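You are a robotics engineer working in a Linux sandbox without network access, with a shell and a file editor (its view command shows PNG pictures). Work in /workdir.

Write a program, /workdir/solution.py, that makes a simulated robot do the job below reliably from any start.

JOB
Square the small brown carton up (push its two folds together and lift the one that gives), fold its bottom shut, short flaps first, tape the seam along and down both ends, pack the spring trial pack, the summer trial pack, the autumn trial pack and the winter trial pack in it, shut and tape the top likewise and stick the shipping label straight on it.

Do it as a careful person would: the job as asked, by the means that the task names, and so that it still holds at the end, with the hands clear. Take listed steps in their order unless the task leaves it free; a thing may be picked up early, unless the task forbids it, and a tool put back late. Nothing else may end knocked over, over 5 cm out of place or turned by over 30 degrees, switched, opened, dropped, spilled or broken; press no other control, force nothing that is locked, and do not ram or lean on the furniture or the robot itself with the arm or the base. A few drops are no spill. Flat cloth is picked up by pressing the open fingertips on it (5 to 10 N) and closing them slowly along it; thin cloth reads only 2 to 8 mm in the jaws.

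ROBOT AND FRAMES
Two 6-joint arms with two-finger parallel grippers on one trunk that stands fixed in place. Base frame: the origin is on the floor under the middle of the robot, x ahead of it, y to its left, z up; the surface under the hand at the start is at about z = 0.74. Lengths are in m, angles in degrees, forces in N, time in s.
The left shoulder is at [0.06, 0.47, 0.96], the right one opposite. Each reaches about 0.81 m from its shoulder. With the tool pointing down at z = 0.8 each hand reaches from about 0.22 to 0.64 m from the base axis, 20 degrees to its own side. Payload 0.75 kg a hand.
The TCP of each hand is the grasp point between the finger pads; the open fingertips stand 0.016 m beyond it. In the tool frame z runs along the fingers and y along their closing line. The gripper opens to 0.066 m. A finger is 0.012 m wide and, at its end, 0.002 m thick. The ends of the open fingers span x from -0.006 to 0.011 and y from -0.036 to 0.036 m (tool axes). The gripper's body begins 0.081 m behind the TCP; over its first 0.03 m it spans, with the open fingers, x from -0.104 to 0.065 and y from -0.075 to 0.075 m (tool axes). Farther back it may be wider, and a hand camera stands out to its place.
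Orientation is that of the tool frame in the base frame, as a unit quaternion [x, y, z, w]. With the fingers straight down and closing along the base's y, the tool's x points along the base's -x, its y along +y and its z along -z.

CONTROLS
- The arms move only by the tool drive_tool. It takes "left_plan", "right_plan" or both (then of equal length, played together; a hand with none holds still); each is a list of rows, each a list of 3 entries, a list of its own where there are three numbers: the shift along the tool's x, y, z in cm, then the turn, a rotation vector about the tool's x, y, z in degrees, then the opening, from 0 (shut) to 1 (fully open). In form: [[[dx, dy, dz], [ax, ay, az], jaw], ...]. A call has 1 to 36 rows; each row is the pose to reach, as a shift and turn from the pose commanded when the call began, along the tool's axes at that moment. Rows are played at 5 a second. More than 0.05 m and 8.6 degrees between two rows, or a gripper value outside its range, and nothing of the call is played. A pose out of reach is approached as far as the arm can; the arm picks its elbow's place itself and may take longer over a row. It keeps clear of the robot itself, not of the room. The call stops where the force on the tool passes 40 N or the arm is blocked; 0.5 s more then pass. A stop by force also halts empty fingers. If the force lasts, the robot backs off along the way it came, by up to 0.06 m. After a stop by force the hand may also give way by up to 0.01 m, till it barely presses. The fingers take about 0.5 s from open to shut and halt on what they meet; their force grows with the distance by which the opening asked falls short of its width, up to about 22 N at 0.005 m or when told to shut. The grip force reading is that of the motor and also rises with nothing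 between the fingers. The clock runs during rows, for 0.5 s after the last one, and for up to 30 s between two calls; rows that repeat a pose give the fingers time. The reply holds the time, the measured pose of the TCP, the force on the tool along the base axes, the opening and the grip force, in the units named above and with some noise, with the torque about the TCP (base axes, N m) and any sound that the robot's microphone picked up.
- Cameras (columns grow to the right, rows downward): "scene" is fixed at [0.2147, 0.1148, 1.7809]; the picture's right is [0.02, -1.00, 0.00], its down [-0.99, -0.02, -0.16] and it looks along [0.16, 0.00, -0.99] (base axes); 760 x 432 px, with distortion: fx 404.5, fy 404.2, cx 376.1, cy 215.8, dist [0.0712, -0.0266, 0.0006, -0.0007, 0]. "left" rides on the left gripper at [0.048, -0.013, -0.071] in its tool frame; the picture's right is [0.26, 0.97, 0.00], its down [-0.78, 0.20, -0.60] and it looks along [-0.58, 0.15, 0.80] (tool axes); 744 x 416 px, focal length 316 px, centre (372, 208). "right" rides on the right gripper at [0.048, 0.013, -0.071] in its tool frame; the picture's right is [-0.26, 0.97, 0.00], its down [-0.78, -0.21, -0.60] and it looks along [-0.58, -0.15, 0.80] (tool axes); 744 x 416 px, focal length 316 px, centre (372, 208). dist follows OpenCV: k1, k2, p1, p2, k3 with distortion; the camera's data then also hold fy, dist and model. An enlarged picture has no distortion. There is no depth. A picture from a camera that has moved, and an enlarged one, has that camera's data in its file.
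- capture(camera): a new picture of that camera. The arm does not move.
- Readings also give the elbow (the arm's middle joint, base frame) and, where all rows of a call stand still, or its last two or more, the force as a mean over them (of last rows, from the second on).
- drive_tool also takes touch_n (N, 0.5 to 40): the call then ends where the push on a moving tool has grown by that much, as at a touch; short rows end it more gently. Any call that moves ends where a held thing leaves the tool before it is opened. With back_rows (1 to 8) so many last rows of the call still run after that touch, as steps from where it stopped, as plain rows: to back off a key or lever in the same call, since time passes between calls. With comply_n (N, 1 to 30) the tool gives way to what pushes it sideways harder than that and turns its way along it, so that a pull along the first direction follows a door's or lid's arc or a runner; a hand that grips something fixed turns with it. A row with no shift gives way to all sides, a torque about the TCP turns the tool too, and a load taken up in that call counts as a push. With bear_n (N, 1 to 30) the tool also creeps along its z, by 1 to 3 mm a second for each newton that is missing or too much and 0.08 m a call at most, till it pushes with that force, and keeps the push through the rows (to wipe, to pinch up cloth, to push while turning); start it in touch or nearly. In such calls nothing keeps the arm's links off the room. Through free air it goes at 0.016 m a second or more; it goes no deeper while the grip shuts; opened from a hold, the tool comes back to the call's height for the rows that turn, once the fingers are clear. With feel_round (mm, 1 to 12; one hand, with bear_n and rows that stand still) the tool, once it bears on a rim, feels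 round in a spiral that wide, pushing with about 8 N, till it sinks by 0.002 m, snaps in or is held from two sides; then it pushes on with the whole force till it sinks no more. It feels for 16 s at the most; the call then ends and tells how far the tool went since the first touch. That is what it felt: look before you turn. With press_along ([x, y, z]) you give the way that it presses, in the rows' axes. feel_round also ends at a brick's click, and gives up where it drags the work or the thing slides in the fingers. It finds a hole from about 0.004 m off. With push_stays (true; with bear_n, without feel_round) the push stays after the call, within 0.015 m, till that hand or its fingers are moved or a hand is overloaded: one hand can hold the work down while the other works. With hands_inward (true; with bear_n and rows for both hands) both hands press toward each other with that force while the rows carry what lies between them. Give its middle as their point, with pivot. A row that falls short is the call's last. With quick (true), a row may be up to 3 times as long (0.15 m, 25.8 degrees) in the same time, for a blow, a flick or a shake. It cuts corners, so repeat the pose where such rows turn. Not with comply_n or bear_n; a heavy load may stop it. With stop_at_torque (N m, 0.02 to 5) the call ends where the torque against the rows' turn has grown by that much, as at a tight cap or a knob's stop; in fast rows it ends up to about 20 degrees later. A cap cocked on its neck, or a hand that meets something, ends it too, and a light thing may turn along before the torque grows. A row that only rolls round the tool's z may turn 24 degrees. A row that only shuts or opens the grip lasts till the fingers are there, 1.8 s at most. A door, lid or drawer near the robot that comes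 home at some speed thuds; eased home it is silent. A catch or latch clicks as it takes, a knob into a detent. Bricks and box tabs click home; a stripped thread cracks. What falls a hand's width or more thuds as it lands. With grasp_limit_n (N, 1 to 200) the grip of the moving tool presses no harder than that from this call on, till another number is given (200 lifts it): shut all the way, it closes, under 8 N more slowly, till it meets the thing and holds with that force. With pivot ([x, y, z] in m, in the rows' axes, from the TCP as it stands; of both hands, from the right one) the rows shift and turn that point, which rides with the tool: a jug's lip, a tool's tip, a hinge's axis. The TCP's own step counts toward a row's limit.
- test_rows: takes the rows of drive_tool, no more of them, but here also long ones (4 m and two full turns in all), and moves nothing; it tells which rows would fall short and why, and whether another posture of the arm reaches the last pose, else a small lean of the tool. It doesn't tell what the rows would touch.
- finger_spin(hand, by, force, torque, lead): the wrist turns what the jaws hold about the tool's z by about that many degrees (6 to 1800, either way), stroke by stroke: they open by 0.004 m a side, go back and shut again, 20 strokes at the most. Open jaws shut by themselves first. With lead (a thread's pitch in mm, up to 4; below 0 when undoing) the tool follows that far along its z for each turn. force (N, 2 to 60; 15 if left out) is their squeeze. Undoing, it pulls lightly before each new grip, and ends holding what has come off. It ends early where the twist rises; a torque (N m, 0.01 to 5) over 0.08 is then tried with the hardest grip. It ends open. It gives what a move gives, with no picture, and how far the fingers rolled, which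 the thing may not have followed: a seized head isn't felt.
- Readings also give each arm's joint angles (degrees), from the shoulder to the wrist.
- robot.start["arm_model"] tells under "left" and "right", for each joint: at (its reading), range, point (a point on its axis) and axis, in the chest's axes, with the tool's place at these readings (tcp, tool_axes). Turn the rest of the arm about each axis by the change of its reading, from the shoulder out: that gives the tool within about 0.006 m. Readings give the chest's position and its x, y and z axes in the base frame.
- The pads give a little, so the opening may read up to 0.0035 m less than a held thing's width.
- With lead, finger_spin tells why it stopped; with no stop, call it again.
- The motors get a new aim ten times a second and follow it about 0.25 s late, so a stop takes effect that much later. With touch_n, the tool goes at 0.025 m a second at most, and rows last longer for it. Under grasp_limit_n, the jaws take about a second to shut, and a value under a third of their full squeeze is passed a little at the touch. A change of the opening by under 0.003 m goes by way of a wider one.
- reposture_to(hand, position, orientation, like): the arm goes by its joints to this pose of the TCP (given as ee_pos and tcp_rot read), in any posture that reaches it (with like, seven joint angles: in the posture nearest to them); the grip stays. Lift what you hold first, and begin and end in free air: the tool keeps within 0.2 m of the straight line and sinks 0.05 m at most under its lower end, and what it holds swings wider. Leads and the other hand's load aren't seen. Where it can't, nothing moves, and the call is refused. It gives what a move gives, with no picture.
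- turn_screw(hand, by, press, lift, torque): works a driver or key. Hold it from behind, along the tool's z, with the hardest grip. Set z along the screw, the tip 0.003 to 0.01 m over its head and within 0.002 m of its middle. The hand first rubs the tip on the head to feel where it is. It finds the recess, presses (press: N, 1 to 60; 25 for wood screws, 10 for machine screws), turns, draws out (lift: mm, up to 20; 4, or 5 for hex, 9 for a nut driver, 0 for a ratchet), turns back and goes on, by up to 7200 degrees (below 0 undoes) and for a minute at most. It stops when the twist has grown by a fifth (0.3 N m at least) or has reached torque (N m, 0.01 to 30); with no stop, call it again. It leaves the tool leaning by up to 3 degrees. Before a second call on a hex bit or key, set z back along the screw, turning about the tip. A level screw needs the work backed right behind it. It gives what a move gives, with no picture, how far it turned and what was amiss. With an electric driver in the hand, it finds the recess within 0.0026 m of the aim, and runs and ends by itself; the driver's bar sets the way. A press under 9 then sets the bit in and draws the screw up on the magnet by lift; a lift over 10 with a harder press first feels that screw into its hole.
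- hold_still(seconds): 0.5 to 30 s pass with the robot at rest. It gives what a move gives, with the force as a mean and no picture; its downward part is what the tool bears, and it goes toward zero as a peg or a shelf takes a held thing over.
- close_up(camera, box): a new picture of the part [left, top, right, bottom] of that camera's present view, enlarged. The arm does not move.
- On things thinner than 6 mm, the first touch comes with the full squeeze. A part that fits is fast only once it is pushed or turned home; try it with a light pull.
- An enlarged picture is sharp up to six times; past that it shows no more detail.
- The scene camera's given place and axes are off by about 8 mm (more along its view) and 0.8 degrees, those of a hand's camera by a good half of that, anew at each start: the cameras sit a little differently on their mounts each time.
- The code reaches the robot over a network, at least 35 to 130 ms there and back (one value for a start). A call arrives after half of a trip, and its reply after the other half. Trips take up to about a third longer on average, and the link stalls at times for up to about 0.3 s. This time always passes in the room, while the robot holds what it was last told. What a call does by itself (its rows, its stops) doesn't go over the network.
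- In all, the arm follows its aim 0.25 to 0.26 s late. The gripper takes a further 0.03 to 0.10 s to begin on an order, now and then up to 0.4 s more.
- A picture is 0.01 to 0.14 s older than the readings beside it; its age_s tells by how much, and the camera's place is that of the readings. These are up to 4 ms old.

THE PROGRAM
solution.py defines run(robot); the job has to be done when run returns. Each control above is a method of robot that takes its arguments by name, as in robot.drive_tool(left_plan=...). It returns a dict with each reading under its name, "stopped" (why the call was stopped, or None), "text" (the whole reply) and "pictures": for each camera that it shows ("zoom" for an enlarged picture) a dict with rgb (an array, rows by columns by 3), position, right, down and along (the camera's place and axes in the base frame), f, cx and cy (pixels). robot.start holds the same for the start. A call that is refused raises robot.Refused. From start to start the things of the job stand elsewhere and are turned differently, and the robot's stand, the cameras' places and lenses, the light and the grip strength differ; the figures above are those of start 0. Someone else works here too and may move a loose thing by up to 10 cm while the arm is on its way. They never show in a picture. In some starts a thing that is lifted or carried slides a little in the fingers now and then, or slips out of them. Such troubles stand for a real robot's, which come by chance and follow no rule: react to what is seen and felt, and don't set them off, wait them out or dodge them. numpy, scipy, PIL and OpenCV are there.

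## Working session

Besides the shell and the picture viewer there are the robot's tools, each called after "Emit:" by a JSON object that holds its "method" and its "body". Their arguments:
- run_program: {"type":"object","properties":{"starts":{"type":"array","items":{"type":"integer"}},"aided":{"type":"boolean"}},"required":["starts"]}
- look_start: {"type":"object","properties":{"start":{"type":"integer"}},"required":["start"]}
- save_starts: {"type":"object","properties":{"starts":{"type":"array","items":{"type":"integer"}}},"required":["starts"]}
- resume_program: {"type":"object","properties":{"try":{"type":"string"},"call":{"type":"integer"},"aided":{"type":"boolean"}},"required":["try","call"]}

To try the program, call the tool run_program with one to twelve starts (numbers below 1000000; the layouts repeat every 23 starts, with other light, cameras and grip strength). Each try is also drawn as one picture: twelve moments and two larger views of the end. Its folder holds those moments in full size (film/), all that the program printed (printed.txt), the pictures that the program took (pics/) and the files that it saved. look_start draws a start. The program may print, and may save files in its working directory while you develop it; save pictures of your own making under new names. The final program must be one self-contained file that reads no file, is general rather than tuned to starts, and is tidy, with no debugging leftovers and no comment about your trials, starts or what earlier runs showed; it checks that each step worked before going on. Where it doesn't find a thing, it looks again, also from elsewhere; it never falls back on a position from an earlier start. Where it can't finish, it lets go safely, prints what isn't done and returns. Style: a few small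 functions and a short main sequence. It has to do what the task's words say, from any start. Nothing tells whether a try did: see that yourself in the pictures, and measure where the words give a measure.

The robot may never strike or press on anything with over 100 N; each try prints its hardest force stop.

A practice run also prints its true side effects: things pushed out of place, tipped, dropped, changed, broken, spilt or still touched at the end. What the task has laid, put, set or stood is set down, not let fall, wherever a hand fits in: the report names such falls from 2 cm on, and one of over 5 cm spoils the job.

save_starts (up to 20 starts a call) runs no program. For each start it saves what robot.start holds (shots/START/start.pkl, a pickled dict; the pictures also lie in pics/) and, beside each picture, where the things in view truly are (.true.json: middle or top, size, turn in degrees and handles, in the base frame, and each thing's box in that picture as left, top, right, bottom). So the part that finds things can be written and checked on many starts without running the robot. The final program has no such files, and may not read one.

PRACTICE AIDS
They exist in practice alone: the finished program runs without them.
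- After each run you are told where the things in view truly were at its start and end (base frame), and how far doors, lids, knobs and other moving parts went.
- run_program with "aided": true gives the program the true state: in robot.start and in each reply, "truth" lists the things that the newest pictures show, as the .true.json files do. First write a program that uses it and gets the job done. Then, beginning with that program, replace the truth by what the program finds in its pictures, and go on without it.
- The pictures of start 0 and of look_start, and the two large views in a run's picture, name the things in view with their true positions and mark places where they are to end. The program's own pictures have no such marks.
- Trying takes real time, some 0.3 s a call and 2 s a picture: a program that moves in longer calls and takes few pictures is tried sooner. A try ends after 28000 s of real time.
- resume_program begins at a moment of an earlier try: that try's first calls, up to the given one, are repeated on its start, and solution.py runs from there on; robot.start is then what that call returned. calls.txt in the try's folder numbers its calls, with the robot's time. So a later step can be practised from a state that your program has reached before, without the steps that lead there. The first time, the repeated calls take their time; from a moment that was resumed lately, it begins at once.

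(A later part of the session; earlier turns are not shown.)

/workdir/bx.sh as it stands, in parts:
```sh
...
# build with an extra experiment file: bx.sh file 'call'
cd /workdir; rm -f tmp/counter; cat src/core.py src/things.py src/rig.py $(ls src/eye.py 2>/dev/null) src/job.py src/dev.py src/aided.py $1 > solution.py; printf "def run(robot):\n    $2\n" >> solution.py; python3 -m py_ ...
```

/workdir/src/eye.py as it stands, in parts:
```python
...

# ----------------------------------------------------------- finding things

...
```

```bash
cd /workdir; cat src/dev.py src/aided.py
```

```text
# ================= development only
import pickle, time, os, sys, json
np.set_printoptions(precision=4, suppress=True, linewidth=200)
LOG=open('log.txt','a') if os.path.basename(os.path.dirname(os.getcwd()))=='runs' else sys.stdout
def log(*a):
    print(*a,file=LOG); LOG.flush()
class Spy:
    def __init__(s,robot):
        s.g=None; s.r=robot; s.start=robot.start; s.Refused=robot.Refused; s.n=0; s.truth={}; s.note(robot.start); s.hist=[]
    def note(s,r):
        if 'truth' in r:
            s.now={t['name'].replace('small brown carton','C').strip():t for t in r['truth']}
            s.truth.update(s.now)
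    def __getattr__(s,name):
        f=getattr(s.r,name)
        def call(**kw):
            if s.g is not None and s.n: snap(s.g,str(s.n))
            r=f(**kw); s.n+=1; s.note(r)
            s.hist.append((s.n,name,kw,{k:v for k,v in r.items() if k!='pictures'}))
            lines=[l for l in r['text'].split('\n') if not l.strip().startswith(('clock','left_','right_','chest','left j','right j','stops so far')) and l.strip() and 'times; it has' not in l]
            if (r.get('stopped') and 'as much as was asked' not in r['stopped']) or (not r.get('stopped') and lines and name not in('capture','close_up')): log('  #%d %s:'%(s.n,name),str(r.get('stopped') or '')[:90],'|',' / '.join(l[:200] for l in lines if l not in str(r.get('stopped')) and str(r.get('stopped')) not in l))
            return r
        return call
Rig.warn=lambda s,side,worst,B,q: worst<0 and log('  LIMIT',side,round(worst,1),B[:3,3],q.round(0))
def show(g,h,tag=''):
    P=g.pose(h); A=g.aim[h]
    log(tag,h[0],'#%d t%.0f'%(g.robot.n,g.last['clock']),'p',P[:3,3],'e',((P-A)[:3,3]*1000).round(0),rotvec(P@inv(A)).round(1),'F',g.force(h),'M',g.last[h+'_moment'],'w',g.width(h),'q',g.angles(h).round(0))
def st(g,tag='',cap=False):
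    if cap: g.look('scene')
    t=g.robot.now
    s=' '.join(''.join(w[0] for w in k.split()[1:])+'=%.0f'%v['now'] for k,v in sorted(t.items()) if 'now' in v and abs(v['now'])>=2 and k not in('C back wall','C right wall'))
    c=t.get('C')
    log(tag,'#%d'%g.robot.n,s,'|',(c['centre'],c['yaw'],c['tilt']) if c else None,'| F',g.force('left'),g.force('right'))
def project(pic,P):
    d=np.array(P,float)-pic['position']
    x=d@pic['right']/(d@pic['along']); y=d@pic['down']/(d@pic['along'])
    if 'dist' in pic:
        k1,k2,p1,p2,k3=pic['dist']; r2=x*x+y*y; s=1+k1*r2+k2*r2*r2+k3*r2**3
        x,y=x*s+2*p1*x*y+p2*(r2+2*x*x),y*s+p1*(r2+2*y*y)+2*p2*x*y
    return np.stack([pic['cx']+pic['f']*x,pic['cy']+pic.get('fy',pic['f'])*y],-1)
def peek(g,P,half=130,cam='scene'):
    pic=g.scene0 if cam=='scene' else g.look(cam)
    u,v=project(pic,P); H,W=pic['rgb'].shape[:2]
    hw=half*(pic['f']/450 if cam=='scene' else 1); hh=hw*H/W
    u=np.clip(u,hw,W-hw); v=np.clip(v,hh,H-hh)
    return g.robot.close_up(camera=cam,box=[int(u-hw),int(v-hh),int(u+hw),int(v+hh)])
def snap(g,name,**extra):
    os.makedirs('ck',exist_ok=True)
    d={k:v for k,v in g.__dict__.items() if k not in('robot','scene0')}
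    d['last']={k:v for k,v in d['last'].items() if k!='pictures'}
    pickle.dump((d,extra,g.robot.n,g.robot.truth,{k:(v if k!='rgb' else np.zeros(v.shape[:2]+(0,))) for k,v in g.scene0.items()}),open('ck/%s.pkl'%name,'wb'))
def checkpoint(g,name,**extra):
    snap(g,name,**extra); log('CK',name,'call',g.robot.n,'t',g.last['clock'])
def begin(robot,run=None,name=None):
    spy=Spy(robot)
    if run is None:
        g=Rig(spy); g.scene0=robot.start.get('pictures',{}).get('scene') or g.look('scene'); spy.g=g; return g,{}
    import glob
    d,extra,n,truth,scene0=pickle.load(open(glob.glob('/workdir/runs/%s*/ck/%s.pkl'%(run if isinstance(run,str) else '%03d_'%run,name))[0],'rb')); g=Rig.__new__(Rig); g.__dict__.update(d); g.robot=spy; spy.n=n; spy.truth={**truth,**spy.truth}
    g.scene0=scene0; spy.g=g; log('resumed at',n,'clock',g.last['clock'],robot.start.get('clock'))
    return g,extra
def CF(g):
    t=g.robot.truth
    if 'C' in g.robot.now or 'C inside' not in g.robot.now:
        c=t['C']; return shift(c['centre'][0],c['centre'][1],0.74)@turn(Z,c['yaw'])
    c=t['C inside']; return shift(c['top'][0],c['top'][1],0.74)@turn(Z,c['yaw'])@shift(0,0.045,0)
def touch(g,h,d=(0,0,-0.05),n=6):
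    return not g.go(h,shift(d)@g.aim[h],step=0.004,touch_n=n)
def watch(side,P,frm,d=0.25):
    """pose from which the hand's camera looks at P from the direction frm"""
    s=mirror(side); al=unit([-0.58,-0.15*s,0.80]); dn=unit([-0.78,-0.21*s,-0.60])
    cam=tool([0.048,0.013*s,-0.071],al,y=dn); frm=unit(frm)
    return tool(np.array(P)+d*frm,-frm,y=Z)@inv(cam)
def wall(g):
    t=g.robot.now
    for k in('C left wall','C right wall'):
        if k in t: return t[k]['now']
    if 'C back wall' in t: return 180-t['C back wall']['now']
    t=g.robot.truth
    return t['C left wall']['now']

def variant(options):
    import fcntl
    with open('/workdir/tmp/counter','a+') as f:
        fcntl.flock(f,fcntl.LOCK_EX); f.seek(0); n=len(f.read()); f.write('x')
    v=options[n%len(options)]; log('VARIANT',v,time.strftime('%H:%M:%S')); return v
ROLLER=np.array([0.106,-0.060,0])
def gun_at(p,travel,phi):
    travel=unit(travel); down=-Z
    G=np.eye(4); G[:3,0]=cosd(phi)*down+sind(phi)*travel; G[:3,1]=sind(phi)*down-cosd(phi)*travel; G[:3,2]=np.cross(travel,down)
    G[:3,3]=np.array(p)-G[:3,:3]@ROLLER; return G
NAMES=('spring','summer','autumn','winter')
def TP(g,name):
    t=g.robot.truth[name]; return place(t['centre'][0],t['centre'][1],t['yaw'])
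def clear_packs(g):
    for n in NAMES:
        g.look('scene') if n=='spring' else None
        P=TP(g,n+' trial pack'); o=outline(P,PACK,2)
        if o[:,1].min()<0.18 and o[:,0].min()<0.55:
            grip=take_pack(g,P); show(g,'left',n)
            if grip is None: log('MISSED',n); g.go('left',1.0); g.go('left',lifted(g.aim['left'],0.1)); continue
            S=free_spot([(TP(g,m+' trial pack'),PACK) for m in NAMES if m!=n]+[(TP(g,'label feeder'),[0.12,0.20])],grip)
            set_pack(g,S@grip); g.look('scene'); g.robot.truth[n+' trial pack']={'centre':S[:3,3],'yaw':heading(S[:3,0])}; log(n,'to',S[:2,3],heading(S[:3,0]),g.robot.now.get(n+' trial pack',{}).get('centre'))
def dump(g,*keys):
    for k,v in sorted(g.robot.now.items()):
        if k.startswith(keys or 'C'): log('   ',k,{a:b for a,b in v.items() if a not in('name','box','moves','shut_open','handles','size')})
def stroke(g,side,ways,q=None):
    A=g.aim[side]; q=g.angles(side); w=99
    for B in ways:
        m,q=follow(side,between(A,B,0.02,5),q); w=min(w,m); A=B
    return w,q
def BF(g):
    t=g.robot.now
    if 'C' in t:
        c=t['C']; up=c['centre'][2]>0.83
        return place(c['centre'][0],c['centre'][1],c['yaw'],0.917 if up else 0.845)@shift(0,0.0768 if up else -0.0768,0)
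    t=t.get('C inside') or g.robot.truth['C inside']
    return place(t['top'][0],t['top'][1],t['yaw'],0.917 if t['top'][2]>0.88 else 0.845)
class Dry:
    """kinematic stand-in for the robot"""
    Refused=Exception; n=0
    def __init__(s,aim=None,q=None):
        s.aim=aim or {h:finger([0.27,-0.43*mirror(h),1.02],0,10) for h in SIDES}; s.q=q or {h:joints(h,s.aim[h],np.array([0,0,90,0,60,0.])) for h in SIDES}
        s.w={h:0.066 for h in SIDES}; s.t=0; s.verbose=False; s.start=s.reply()
    def reply(s):
        r={'clock':s.t,'text':'','stopped':None,'pictures':{'scene':{'rgb':np.zeros((432,760,3)),'position':np.array([.2,0,1.8]),'right':-Y,'down':-X,'along':-Z,'f':400,'cx':380,'cy':216}}}
        for h in SIDES:
            r.update({h+'_ee_pos':s.aim[h][:3,3].tolist(),h+'_tcp_rot':Rotation.from_matrix(s.aim[h][:3,:3]).as_quat().tolist(),h+'_joint angles':np.insert(s.q[h],2,0).tolist(),h+'_gripper_width':s.w[h],h+'_ft_force':[0,0,0],h+'_moment':[0,0,0]})
        return r
    def drive_tool(s,**kw):
        out=''
        for h in SIDES:
            rows=kw.get(h+'_plan')
            if not rows: continue
            n=len(rows)
            A=s.aim[h]; worst=99; fast=0; low=99
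            for d,a,j in rows:
                T=A@twist([*(np.array(d)/100),*a]); q=joints(h,T,s.q[h]); worst=min(worst,margin(q))
                if q is not None: fast=max(fast,np.abs(q-s.q[h]).max()); s.q[h]=q; low=min(low,q[2])
            s.aim[h]=T; s.w[h]=j*JAW
            out+=' %s m%.0f f%.0f e%.0f %s'%(h[0],worst,fast,low,s.q[h].round(0).astype(int))
        s.t+=n/5+0.5; print('  dry t%.0f'%s.t,out); return s.reply()
    def reposture_to(s,hand,position,orientation,like):
        T=shift(position); T[:3,:3]=Rotation.from_quat(orientation).as_matrix(); s.aim[hand]=T; s.q[hand]=joints(hand,T,np.delete(like,2)); print('  repose',hand,s.q[hand].round(0)); return s.reply()
    def capture(s,**k): return s.reply()
    close_up=hold_still=capture
def dry(): return Rig(Dry())
def GF(g):
    t=g.robot.truth['red tape gun']; return place(t['centre'][0],t['centre'][1],t['yaw'],0.769)@shift(0.036,0.008,0)
def hold(beta): return tool([-0.078,-0.024,0],[sind(beta),0,-cosd(beta)],x=X)
def gunlog(g):
    t=g.robot.now.get('red tape gun'); return t and (t['centre'],t['yaw'],t['tilt'],t['handles'])
def gun_true(g):
    t=g.robot.truth['red tape gun']; c=np.array(t['centre']); d=np.array(t['handles'][0])-c
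    y=(g.pose('right')@inv(hold(45)))[:3,1]
    A=tool(c,d,y=y); R=tool([-0.036,-0.008,0],[-0.0943,-0.0167,0],y=Y)
    return A@inv(R)
def roller(g,B):
    G=inv(B)@gun_true(g); return 'roller',apply(G,ROLLER),'phi %.0f side %.0f'%(heading([-G[2,0],-G[0,0]]),np.degrees(np.arcsin(G[2,2])))
class TrueEye:
    """aided stand-in for the eye: takes the same pictures, answers from the truth"""
    def __init__(s,g):
        s.g=g; s.n=0; s.last=None; os.makedirs('data',exist_ok=True)
    @property
    def edge(s):
        if not hasattr(s.g,'edge'):
            pic=s.g.look('scene'); xs=np.arange(0.12,0.42,0.002); ys=np.arange(0.05,0.45,0.004)
            uv=project(pic,np.stack([*np.meshgrid(xs,ys,indexing='ij'),np.full((len(xs),len(ys)),0.74)],-1)).astype(np.float32)
            b=np.median(cv2.remap(np.ascontiguousarray(pic['rgb']),uv[...,0],uv[...,1],cv2.INTER_LINEAR).astype(float).sum(2),1); s.g.edge=xs[np.argmax(b[3:]-b[:-3])+1]; log('edge',s.g.edge)
        return s.g.edge
    def keep(s,tag,pic,**k):
        g=s.g; p=dict(pic); p['rgb']=cv2.imencode('.png',pic['rgb'])[1]
        pickle.dump(dict(tag=tag,pic=p,now=g.robot.now,truth=dict(g.robot.truth),last={a:b for a,b in g.last.items() if a not in('pictures','truth')},aim=g.aim,**k),open('data/%04d_%s.pkl'%(g.robot.n,tag),'wb'))
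    def zoom(s,tag,P,half=135,**k): s.keep(tag,peek(s.g,P,half)['pictures']['zoom'],**k)
    def scene(s,tag):
        if s.last!=s.g.robot.n: s.keep(tag,s.g.look('scene')); s.last=s.g.robot.n
    def pack(s,name):
        if not isinstance(s.last,tuple) or s.last[1]!=s.g.robot.n: s.scene('scene')
        t=s.g.robot.truth[name+' trial pack']
        if t['tilt']>20: log('TILTED',t)
        return TP(s.g,name+' trial pack'),PACK
    def pack_by_hand(s,name,P,size):
        s.keep('handpack',s.g.look('left'),name=name,guess=P)
        if name+' trial pack' not in s.g.robot.now: s.scene('scene')
        Q=TP(s.g,name+' trial pack'); return Q
    def packed(s,name):
        if 'packing' not in s.g.task: return False
        B=s.box(UPRIGHT,OPEN)[0]; p=apply(inv(B),s.g.robot.truth[name+' trial pack']['centre'])
        if abs(p[0])<0.11 and abs(p[1])<0.07:
            if name in s.g.task: log(name,'in at',p.round(3),s.g.robot.truth[name+' trial pack']['tilt'])
            return True
    def flat(s,C=None): return s.tube(C)[0]
    def tube(s,C=None):
        if C is None: s.scene('scene')
        s.zoom('tube',apply(CF(s.g),[0.05,0,0.04]),165); C=CF(s.g); a=wall(s.g); log('  tube',C[:2,3].round(3),round(heading(C[:3,0])),round(a)); return C,a
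    def flaps(s):
        t=s.g.robot.now; up=BF(s.g)[2,3]>0.88; w='bottom' if up else 'top'
        names=dict(left='left',right='right',near='front' if up else 'back',far='back' if up else 'front')
        return {k:s.g.robot.truth.get('C %s %s flap'%(n,w),{}).get('now',0) for k,n in names.items()}
    def box(s,B,state):
        if s.last==('box',s.g.robot.n): return BF(s.g),s.flaps()
        c=s.g.robot.truth.get('C') or s.g.robot.truth['C inside']
        s.zoom('box',(BF(s.g)[:3,3] if c.get('tilt',0)>45 else B[:3,3]),state=state,guess=B); s.last=('box',s.g.robot.n)
        B2=BF(s.g); f=s.flaps(); c=s.g.robot.now.get('C',{}); log('  box #%d'%s.g.robot.n,state,B2[:3,3].round(3),round(heading(B2[:3,0])),{k[0]:round(v) for k,v in f.items()},'wall',round(wall(s.g)),'tilt',c.get('tilt'))
        if abs(B2[2,3]-B[2,3])>0.01 or abs(c.get('tilt',90)-90)>8 or wall(s.g)<65: raise Failed('the carton does not stand as it should')
        return B2,f
    def gun(s):
        s.scene('scene'); s.zoom('gun',GF(s.g)[:3,3],90); log('  gun',gunlog(s.g)); return GF(s.g)
    def gun_by_hand(s,G):
        s.keep('handgun',s.g.look('right'),guess=G); return GF(s.g)
    def roll(s,B):
        s.zoom('roll',apply(B,[0.1,0,0]),110,B=B); s.keep('leftroll',s.g.look('left'),B=B); return apply(inv(B)@gun_true(s.g),ROLLER)[1]
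    def taped(s,B):
        B,f=s.box(B,SHUT)
        return min(f['near'],f['far'])>85
    def label(s,L=None):
        if 'label' not in s.g.task and hasattr(s,'L'): return s.L
        s.scene('scene'); t=s.g.robot.truth['shipping label']; s.zoom('label',t['centre'],80); s.last=s.g.robot.n
        t=s.g.robot.truth['shipping label']; s.L=place(t['centre'][0],t['centre'][1],t['yaw']+90,t['centre'][2]); return s.L
    def note(s,tag,gun=None):
        g=s.g; t=g.robot.truth
        s.zoom('note',apply(CF(g),[0.03,0,0.06]) if not isinstance(tag,str) else BF(g)[:3,3],135,note=tag); F=[g.force(h).round(0).astype(int) for h in SIDES]
        if not isinstance(tag,str): log('   ',tag,round(wall(g)),CF(g)[:2,3].round(3),round(heading(CF(g)[:3,0])),*F); return
        B=BF(g); x=''
        if gun: x=' '.join(map(str,[*[np.round(v,3) if not isinstance(v,str) else v for v in roller(g,B)[1:]],'read',gun.now().round(3),'off',gun.off.round(3)]))
        elif tag in('pinched','hover','laid','held','alone','rubbed','end') or tag=='out' and 'label' in g.task:
            l=t['shipping label']; x='label %s %s %s'%(apply(inv(B),l['centre']).round(3),round(wrap(l['yaw']+90-heading(B[:3,0]))),l['tilt'])
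        log('   ',tag,'#%d'%g.robot.n,B[:2,3].round(3),round(heading(B[:3,0])),[round(v) for v in s.flaps().values()],*F,x)
def job(robot,run=None,ck=None,stop=None,Eye=TrueEye,tries=3,cal=False):
    g,x=begin(robot,run,ck); eye=Eye(g); todo=steps(); first=x.get('k',0)
    for t in todo:
        if t[1] is pack and 'piles' in x: t[3].update(x['piles'])
    if not run:
        park(g)
        if cal: calib(g,eye)
    for k,(what,step,*a) in list(enumerate(todo))[first:stop]:
        g.task=what; checkpoint(g,'s%d'%k,k=k,piles=todo[10][3]); log('==',k,what)
        try: persist(g,eye,step,*a,tries=tries)
        except Failed as e: log('GAVE UP',what,e); return
    checkpoint(g,'s%d'%(k+1),k=k+1,piles=todo[10][3]); log('FINISHED',g.last['clock'])
def print(*a,**k):
    import builtins; builtins.print(*a,**k)
    if not k and LOG is not sys.stdout: log('PRINT',*a)

CAL=[(0.34,0.10,0.93,90,55,180),(0.36,0.07,0.95,90,78,180),(0.36,0.13,0.90,12,57,0),(0.42,0.10,0.89,40,60,0),(0.40,0.09,0.89,90,52,90),
     (0.30,0.09,0.88,100,45,0),(0.45,0.22,0.90,25,65,90),(0.46,0.12,0.88,60,45,-60),(0.33,0.26,0.88,0,45,0),(0.42,0.09,0.97,70,65,-90)]
def calpose(side,x,y,z,toward,lean,roll):
    m=mirror(side); return finger([x,-m*y,z],m*toward,lean,m*roll if abs(roll)!=180 else 180)
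def calib(g,eye):
    eye.scene('cal0')
    for c in CAL:
        try: g.fly(**{s:calpose(s,*c) for s in SIDES},jaw=0.0)
        except Failed as e: log('CAL',c,e); continue
        for s in SIDES: eye.zoom('cal'+s,apply(g.pose(s),[0,0,-0.01]),65)
    park(g)
```

```bash
cd /workdir; ls runs | tail -10; sed -n '/== 7 /,/== 8 /p' runs/086_start16/log.txt | cut -c1-220; cat tmp/hist.py; cat tmp/lib.py
```

```text
085_start20
085_start8
086_start1
086_start10
086_start12
086_start16
086_start19
086_start21
086_start4
086_start8
== 7 taping the bottom
  box #249 folded [0.343 0.005 0.917] -83 {'l': 86, 'r': 86, 'n': 38, 'f': 37} wall 90 tilt 90
  box #256 folded [ 0.377 -0.116  0.917] -43 {'l': 86, 'r': 86, 'n': 38, 'f': 37} wall 90 tilt 90
  box #258 folded [ 0.377 -0.116  0.917] -43 {'l': 86, 'r': 86, 'n': 38, 'f': 37} wall 90 tilt 90
    pressed #265 [ 0.369 -0.125] -42 [90, 90, 90, 90] [ 5 -5 16] [ 4  1 16] 
  box #270 shut [ 0.365 -0.126  0.917] -40 {'l': 90, 'r': 90, 'n': 90, 'f': 85} wall 89 tilt 90
  gun None
    beside #285 [ 0.365 -0.126] -40 [90, 90, 90, 85] [ 0  2 15] [-6  0 -5] [ 0.167  0.004 -0.058] phi 20 side -0 read [ 0.16  -0.    -0.059] off [0.002 0.008 0.013]
    wall #293 [ 0.365 -0.126] -40 [90, 90, 90, 85] [-1  3 14] [10 -3 -3] [ 0.126 -0.004 -0.069] phi 18 side 0 read [ 0.113 -0.003 -0.069] off [0.002 0.008 0.013]
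  #294 drive_tool:  | heard: rip
  #295 drive_tool:  | heard: rip
    climb #297 [ 0.365 -0.126] -40 [90, 90, 90, 85] [-1  3 13] [ 3 -3 -8] [ 0.128 -0.    -0.021] phi 16 side 0 read [ 0.113 -0.001 -0.019] off [0.002 0.013 0.025]
  #298 drive_tool:  | heard: rip
    climb #299 [ 0.365 -0.126] -40 [90, 90, 90, 85] [ 0  3 13] [ 4 -3 -7] [ 0.129 -0.002 -0.015] phi 16 side 1 read [ 0.113 -0.001 -0.012] off [0.002 0.013 0.025]
    climb #301 [ 0.365 -0.126] -40 [90, 90, 90, 85] [-1  3 14] [ 4 -2 -7] [ 0.127 -0.    -0.006] phi 16 side 1 read [ 0.113  0.    -0.005] off [0.002 0.013 0.025]
    climb #303 [ 0.365 -0.126] -40 [90, 90, 90, 85] [ 0  3 14] [ 4 -2 -6] [0.122 0.001 0.005] phi 17 side 1 read [0.108 0.003 0.007] off [0.002 0.013 0.025]
    climb #305 [ 0.365 -0.126] -40 [90, 90, 90, 85] [ 0  2 12] [ 3 -2 -5] [0.12  0.001 0.013] phi 17 side 1 read [0.106 0.003 0.014] off [0.002 0.013 0.025]
    climb #307 [ 0.365 -0.126] -40 [90, 90, 90, 86] [ 0  1 13] [ 0  0 -7] [0.1   0.006 0.023] phi 20 side 1 read [0.088 0.007 0.024] off [0.002 0.013 0.025]
  #308 drive_tool:  | heard: rip
    top #309 [ 0.365 -0.126] -40 [90, 90, 90, 90] [ 0  3 13] [6 1 2] [0.089 0.009 0.014] phi 12 side 0 read [0.083 0.011 0.007] off [0.002 0.013 0.025]
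  #310 drive_tool:  | heard: rip, rip, rip, rip
    half #312 [ 0.365 -0.126] -40 [90, 90, 90, 90] [ 0  3 13] [4 4 4] [ 0.015 -0.005  0.012] phi -8 side 1 read [0.009 0.003 0.011] off [-0.     0.002  0.025]
  #318 drive_tool:  | heard: rip
    end #320 [ 0.369 -0.122] -40 [90, 90, 90, 90] [-1  0 23] [ 0 -3  1] [-0.1   -0.018  0.012] phi -15 side 1 read [-0.103  0.001  0.014] off [-0.006  0.001  0.025]
  #322 drive_tool:  | heard: snap
    far wall #326 [ 0.369 -0.122] -40 [90, 90, 90, 90] [ 1 -1 23] [-7 10 -5] [-0.124 -0.03  -0.035] phi -52 side 2 read [-0.12  -0.003 -0.02 ] off [-0.     0.004  0.018]
    down #328 [ 0.369 -0.122] -40 [90, 90, 90, 90] [ 1 -1 23] [-5  5 -1] [-0.123 -0.028 -0.072] phi -51 side 1 read [-0.12  -0.002 -0.057] off [-0.     0.004  0.018]
  box #342 shut [ 0.37  -0.122  0.917] -40 {'l': 90, 'r': 90, 'n': 90, 'f': 90} wall 89 tilt 90
CK s8 call 342 t 561.1
== 8 turning it over
import pickle,sys,glob,numpy as np
from scipy.spatial.transform import Rotation as R
np.set_printoptions(precision=3,suppress=True,linewidth=200)
run,side,a,b=sys.argv[1],sys.argv[2],int(sys.argv[3]),int(sys.argv[4])
for n in range(a,b+1):
    try: d=pickle.load(open(glob.glob('runs/%s*/ck/%d.pkl'%(run,n))[0],'rb'))[0]
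    except Exception as e: continue
    l=d['last']
    for h in (['left','right'] if side=='b' else ['left' if side=='l' else 'right']):
        A=d['aim'][h]; p=np.array(l[h+'_ee_pos']); Rm=R.from_quat(l[h+'_tcp_rot']).as_matrix()
        print(n,h[0],'t%.0f'%l['clock'],p,'e',((p-A[:3,3])*1000).round(0),R.from_matrix(Rm@A[:3,:3].T).as_rotvec(degrees=True).round(0),'F',np.round(l[h+'_ft_force']),'w%.3f'%l[h+'_gripper_width'],np.round(np.delete(l[h+'_joint angles'],2)).astype(int),(l['stopped'] or '')[:40])
import sys,os,glob,pickle,json
os.chdir('/workdir')
exec(''.join(open('src/%s.py'%n).read() for n in ('core','things','rig','eye','job') if os.path.exists('src/%s.py'%n)))
np.set_printoptions(precision=4, suppress=True, linewidth=200)
def log(*a): print(*a)
def load(f):
    d=pickle.load(open(f,'rb')); d['pic']=dict(d['pic']); d['pic']['rgb']=cv2.imdecode(d['pic']['rgb'],1); d['f']=f; d['n']=int(os.path.basename(f)[:4])
    for k in('position','right','down','along'): d['pic'][k]=np.array(d['pic'][k],float)
    return d
def files(run,pat='*'): return sorted(glob.glob('runs/%s/data/*%s*.pkl'%(run,pat)))
def proj(pic,P,E=np.eye(4)):
    """E: correction applied to the points (true base -> the camera's nominal world)"""
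    d=apply(E,P)-pic['position']
    x=d@pic['right']/(d@pic['along']); y=d@pic['down']/(d@pic['along'])
    if 'dist' in pic:
        k1,k2,p1,p2,k3=pic['dist']; r2=x*x+y*y; s=1+k1*r2+k2*r2*r2+k3*r2**3
        x,y=x*s+2*p1*x*y+p2*(r2+2*x*x),y*s+p1*(r2+2*y*y)+2*p2*x*y
    return np.stack([pic['cx']+pic['f']*x,pic['cy']+pic.get('fy',pic['f'])*y],-1)
def rpose(last,s):
    T=shift(last[s+'_ee_pos']); T[:3,:3]=Rotation.from_quat(last[s+'_tcp_rot']).as_matrix(); return T
def rq(last,s): return np.delete(np.array(last[s+'_joint angles'],float),2)
CUBE=np.array([[a,b,c] for a in(-.5,.5) for b in(-.5,.5) for c in(-.5,.5)])
def corr(v,c): return shift(c)@twist(v)@shift(-c)
def truecam(run,verbose=False):
    fn='runs/%s/truecam.npy'%run
    if os.path.exists(fn) and not verbose: return np.load(fn)
    obs=[]; k=run.split('start')[1]
    pic=json.load(open('shots/%s/pics/000_scene.json'%k))
    for a in('position','right','down','along'): pic[a]=np.array(pic[a],float)
    for t in json.load(open('shots/%s/pics/000_scene.true.json'%k))['things']:
        if 'box' in t and len(t.get('size',''))==3 and t.get('tilt',0)<=2 and t['name'] not in('red tape gun','leaflet'):
            obs.append((pic,apply(place(*t['centre'][:2],t['yaw'],t['centre'][2]),CUBE*t['size']),np.array(t['box'],float),t['name']))
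    c=obs[0][0]['position']
    def res(v):
        E=corr(v,c); r=[]
        for pic,P,b,n in obs:
            uv=proj(pic,P,E); e=(np.r_[uv.min(0),uv.max(0)]-b)/pic['f']*1000*np.linalg.norm(P[0]-c)
            e[(b<=1)|(b>=np.array([757,429,757,429]))]=0; r.append(e)
        return np.r_[np.concatenate(r),v[:3]/0.008,v[3:]/0.6]
    s=least_squares(res,np.zeros(6),loss='cauchy',f_scale=1.5,x_scale=[.01,.01,.01,1,1,1])
    if verbose: print(run,len(obs),s.x,'med',np.median(np.abs(s.fun)).round(2),'shift at table',(1000*(apply(corr(s.x,c),[0.38,0,0.85])-[0.38,0,0.85])).round(1),'cam',c)
    if verbose>1: print(np.c_[s.fun[:-6].reshape(-1,4).round(1)],[o[3] for o in obs])
    np.save(fn,corr(s.x,c)); return corr(s.x,c)
def montage(ims,cols,w=400,fn='tmp/a.png'):
    ims=[cv2.resize(i,(w,int(w*ims[0].shape[0]/ims[0].shape[1])),interpolation=cv2.INTER_AREA) for i in ims]
    while len(ims)%cols: ims.append(ims[0]*0)
    cv2.imwrite(fn,np.vstack([np.hstack(ims[i:i+cols]) for i in range(0,len(ims),cols)])[...,::-1])
def shot(k):
    d=pickle.load(open('shots/%s/start.pkl'%k,'rb')); pic=dict(d['pictures']['scene'])
    for a in('position','right','down','along'): pic[a]=np.array(pic[a],float)
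    T={t['name'].replace('small brown carton','C').strip():t for t in json.load(open('shots/%s/pics/000_scene.true.json'%k))['things']}
    return d,pic,T
SHOTS=sorted(int(os.path.basename(p)) for p in glob.glob('shots/*'))
def calibrated(run):
    fn='runs/%s/cal.pkl'%run
    if os.path.exists(fn): return pickle.load(open(fn,'rb'))
    O=[]
    for f in files(run,'calleft')+files(run,'calright'):
        d=load(f); s=d['tag'][3:]; T=rpose(d['last'],s); v=View(d['pic'],tint=(0,1)); o=v.camera[:3,3]
        if np.linalg.norm(np.cross(unit(T[:3,3]-o),T[:3,2]))<0.5: continue
        p,sc=v.wedge(apply(T,finger_shape(0)),0.035); p=p+v.project(apply(T,TIP*Z))
        if sc>0.62: O.append((s,rq(d['last'],s),T,v,p))
    def res(x):
        E=inv(corr(x[:6],o)); r=[(v.project(apply(E@biased(s,T,x[6:12] if s=='left' else x[12:],q),TIP*Z))-p)/v.scale(T[:3,3])*2000 for s,q,T,v,p in O]
        return np.r_[np.ravel(r),x[:3]/0.007,x[3:6]/0.55,x[6:]/np.tile([.85,.3,.4,1.5,1.3,1.5],2)]
    s=least_squares(res,np.zeros(18),loss='soft_l1',x_scale=np.r_[[.01]*3,[1]*15]); print(run,len(O),'rms',np.sqrt(np.mean(s.fun[:-18]**2)).round(2),'max',np.abs(s.fun[:-18]).max().round(1),(s.x[:3]*1000).round(0),s.x[3:].round(1))
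    E=corr(s.x[:6],o); r=(E,{'left':s.x[6:12],'right':s.x[12:]},View(load(files(run,'cal0')[0])['pic'],E).table_colour()); pickle.dump(r,open(fn,'wb')); return r
def getview(run,d):
    E,b,tint=calibrated(run); v=View(d['pic'],E,tint)
    for s in SIDES: v.hide(bulk(s,rq(d['last'],s))); v.hide([[*apply(rpose(d['last'],s),[0,y*d['last'][s+'_gripper_width'],z]),r] for y in(-.5,.5) for z,r in((0,0.02),(-0.035,0.03))])
    return v,tint
def draw(v,parts,txt='',votes=None):
    im=v.rgb.copy() if votes is None else cv2.cvtColor(np.uint8(127+127*np.clip(votes,-1,1)),cv2.COLOR_GRAY2RGB)
    for p in v.project(parts): cv2.polylines(im,[cv2.convexHull(np.int32(p*16))],True,(255,0,255),1,cv2.LINE_AA,4)
    cv2.putText(im,txt,(4,24),0,.8,(255,255,0),2); return im
RUNS=[r[5:] for r in sorted(glob.glob('runs/086_*'))]
class Off(Eye):
    def __init__(s,views,tint): s.views=list(views); s.tint=tint; s.packed=set()
    def view(s,points=None,margin=0): return s.views[0] if points is None else s.views[-1]
    def hand_view(s,side): return s.views[-1]
def twall(t):
    for k in('C left wall','C right wall'):
        if k in t: return t[k]['now']
    if 'C back wall' in t: return 180-t['C back wall']['now']
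def tC(t):
    if 'C' in t: c=t['C']; return place(*c['centre'][:2],c['yaw'])
    c=t['C inside']; return place(*c['top'][:2],c['yaw'])@shift(0,0.045,0)
def tB(t):
    if 'C' in t:
        c=t['C']; up=c['centre'][2]>0.83; a=twall(t) or 90
        return place(c['centre'][0],c['centre'][1],c['yaw'],0.917 if up else 0.845)@shift(0.075*cosd(a),0.0768*sind(a) if up else -0.0768*sind(a),0)
    t=t['C inside']; return place(t['top'][0],t['top'][1],t['yaw'],0.917 if t['top'][2]>0.88 else 0.845)
def tflaps(d):
    up=tB(d['now'])[2,3]>0.88; w='bottom' if up else 'top'
    return [round(d['truth'].get('C %s %s flap'%(n,w),{}).get('now',0)) for n in ('front' if up else 'back','right','back' if up else 'front','left')]
```

```bash
cd /workdir; cat tmp/e9.py | head -60; python3 - <<'E'
import re
s=open('src/eye.py').read()
i=s.index('# ----------------------------------------------------------- finding things')
open('tmp/eye_tail_old.py','w').write(s[i:])
E
```

```text
exec(open('/workdir/tmp/lib.py').read())
def rims(view,z,x):
    mm=view.scale(np.array([*x[:2],z]))/1000
    tone=np.log(view.light+6); k=2*int(3.5*mm)+1
    lines=cv2.GaussianBlur(np.minimum(cv2.morphologyEx(tone,cv2.MORPH_BLACKHAT,np.ones((k,k),np.uint8)),0.6),(0,0),1.2*mm)
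    angles=np.arange(-30,95,1.5)
    ends=np.array([box_shape(z,*x[:4],a,a,a,a)[4:8,2:] for a in angles])
    t=np.linspace(0.03,0.97,40)[:,None]
    out=[]
    for k in range(4):
        P=ends[:,k,:1]*t+ends[:,k,1:]*(1-t)
        free=1-view.sample(view.hidden,P).astype(float); out.append((view.sample(lines,P)*free).sum(1)/(free.sum(1)+5))
    return angles,np.array(out),lines
ims=[]; rng=np.random.default_rng(1)
for run in RUNS[int(sys.argv[1])::2]:
    print(run); seen=set()
    for f in files(run,'_box'):
        d=load(f); v,tint=getview(run,d); t=d['now']
        if 'C' not in t and 'C inside' not in t: continue
        D=tB(t); e=Off([v],tint); tf=tflaps(d); key=(tuple(np.array(tf)//6),D[2,3])
        if key in seen: continue
        seen.add(key)
        try: B,fl=e.box(D@place(*rng.normal(0,[0.012,0.012,6]),0),d['state'])
        except Failed as x: pass
        a,o,lines=rims(v,D[2,3],e.x); print('  ',d['n'],d['state'][0],'UD'[int(D[2,3]>0.88)],' '.join('%d:%d(%.0f)'%(tf[k],a[o[k].argmax()],100*o[k].max()) for k in range(4)))
```

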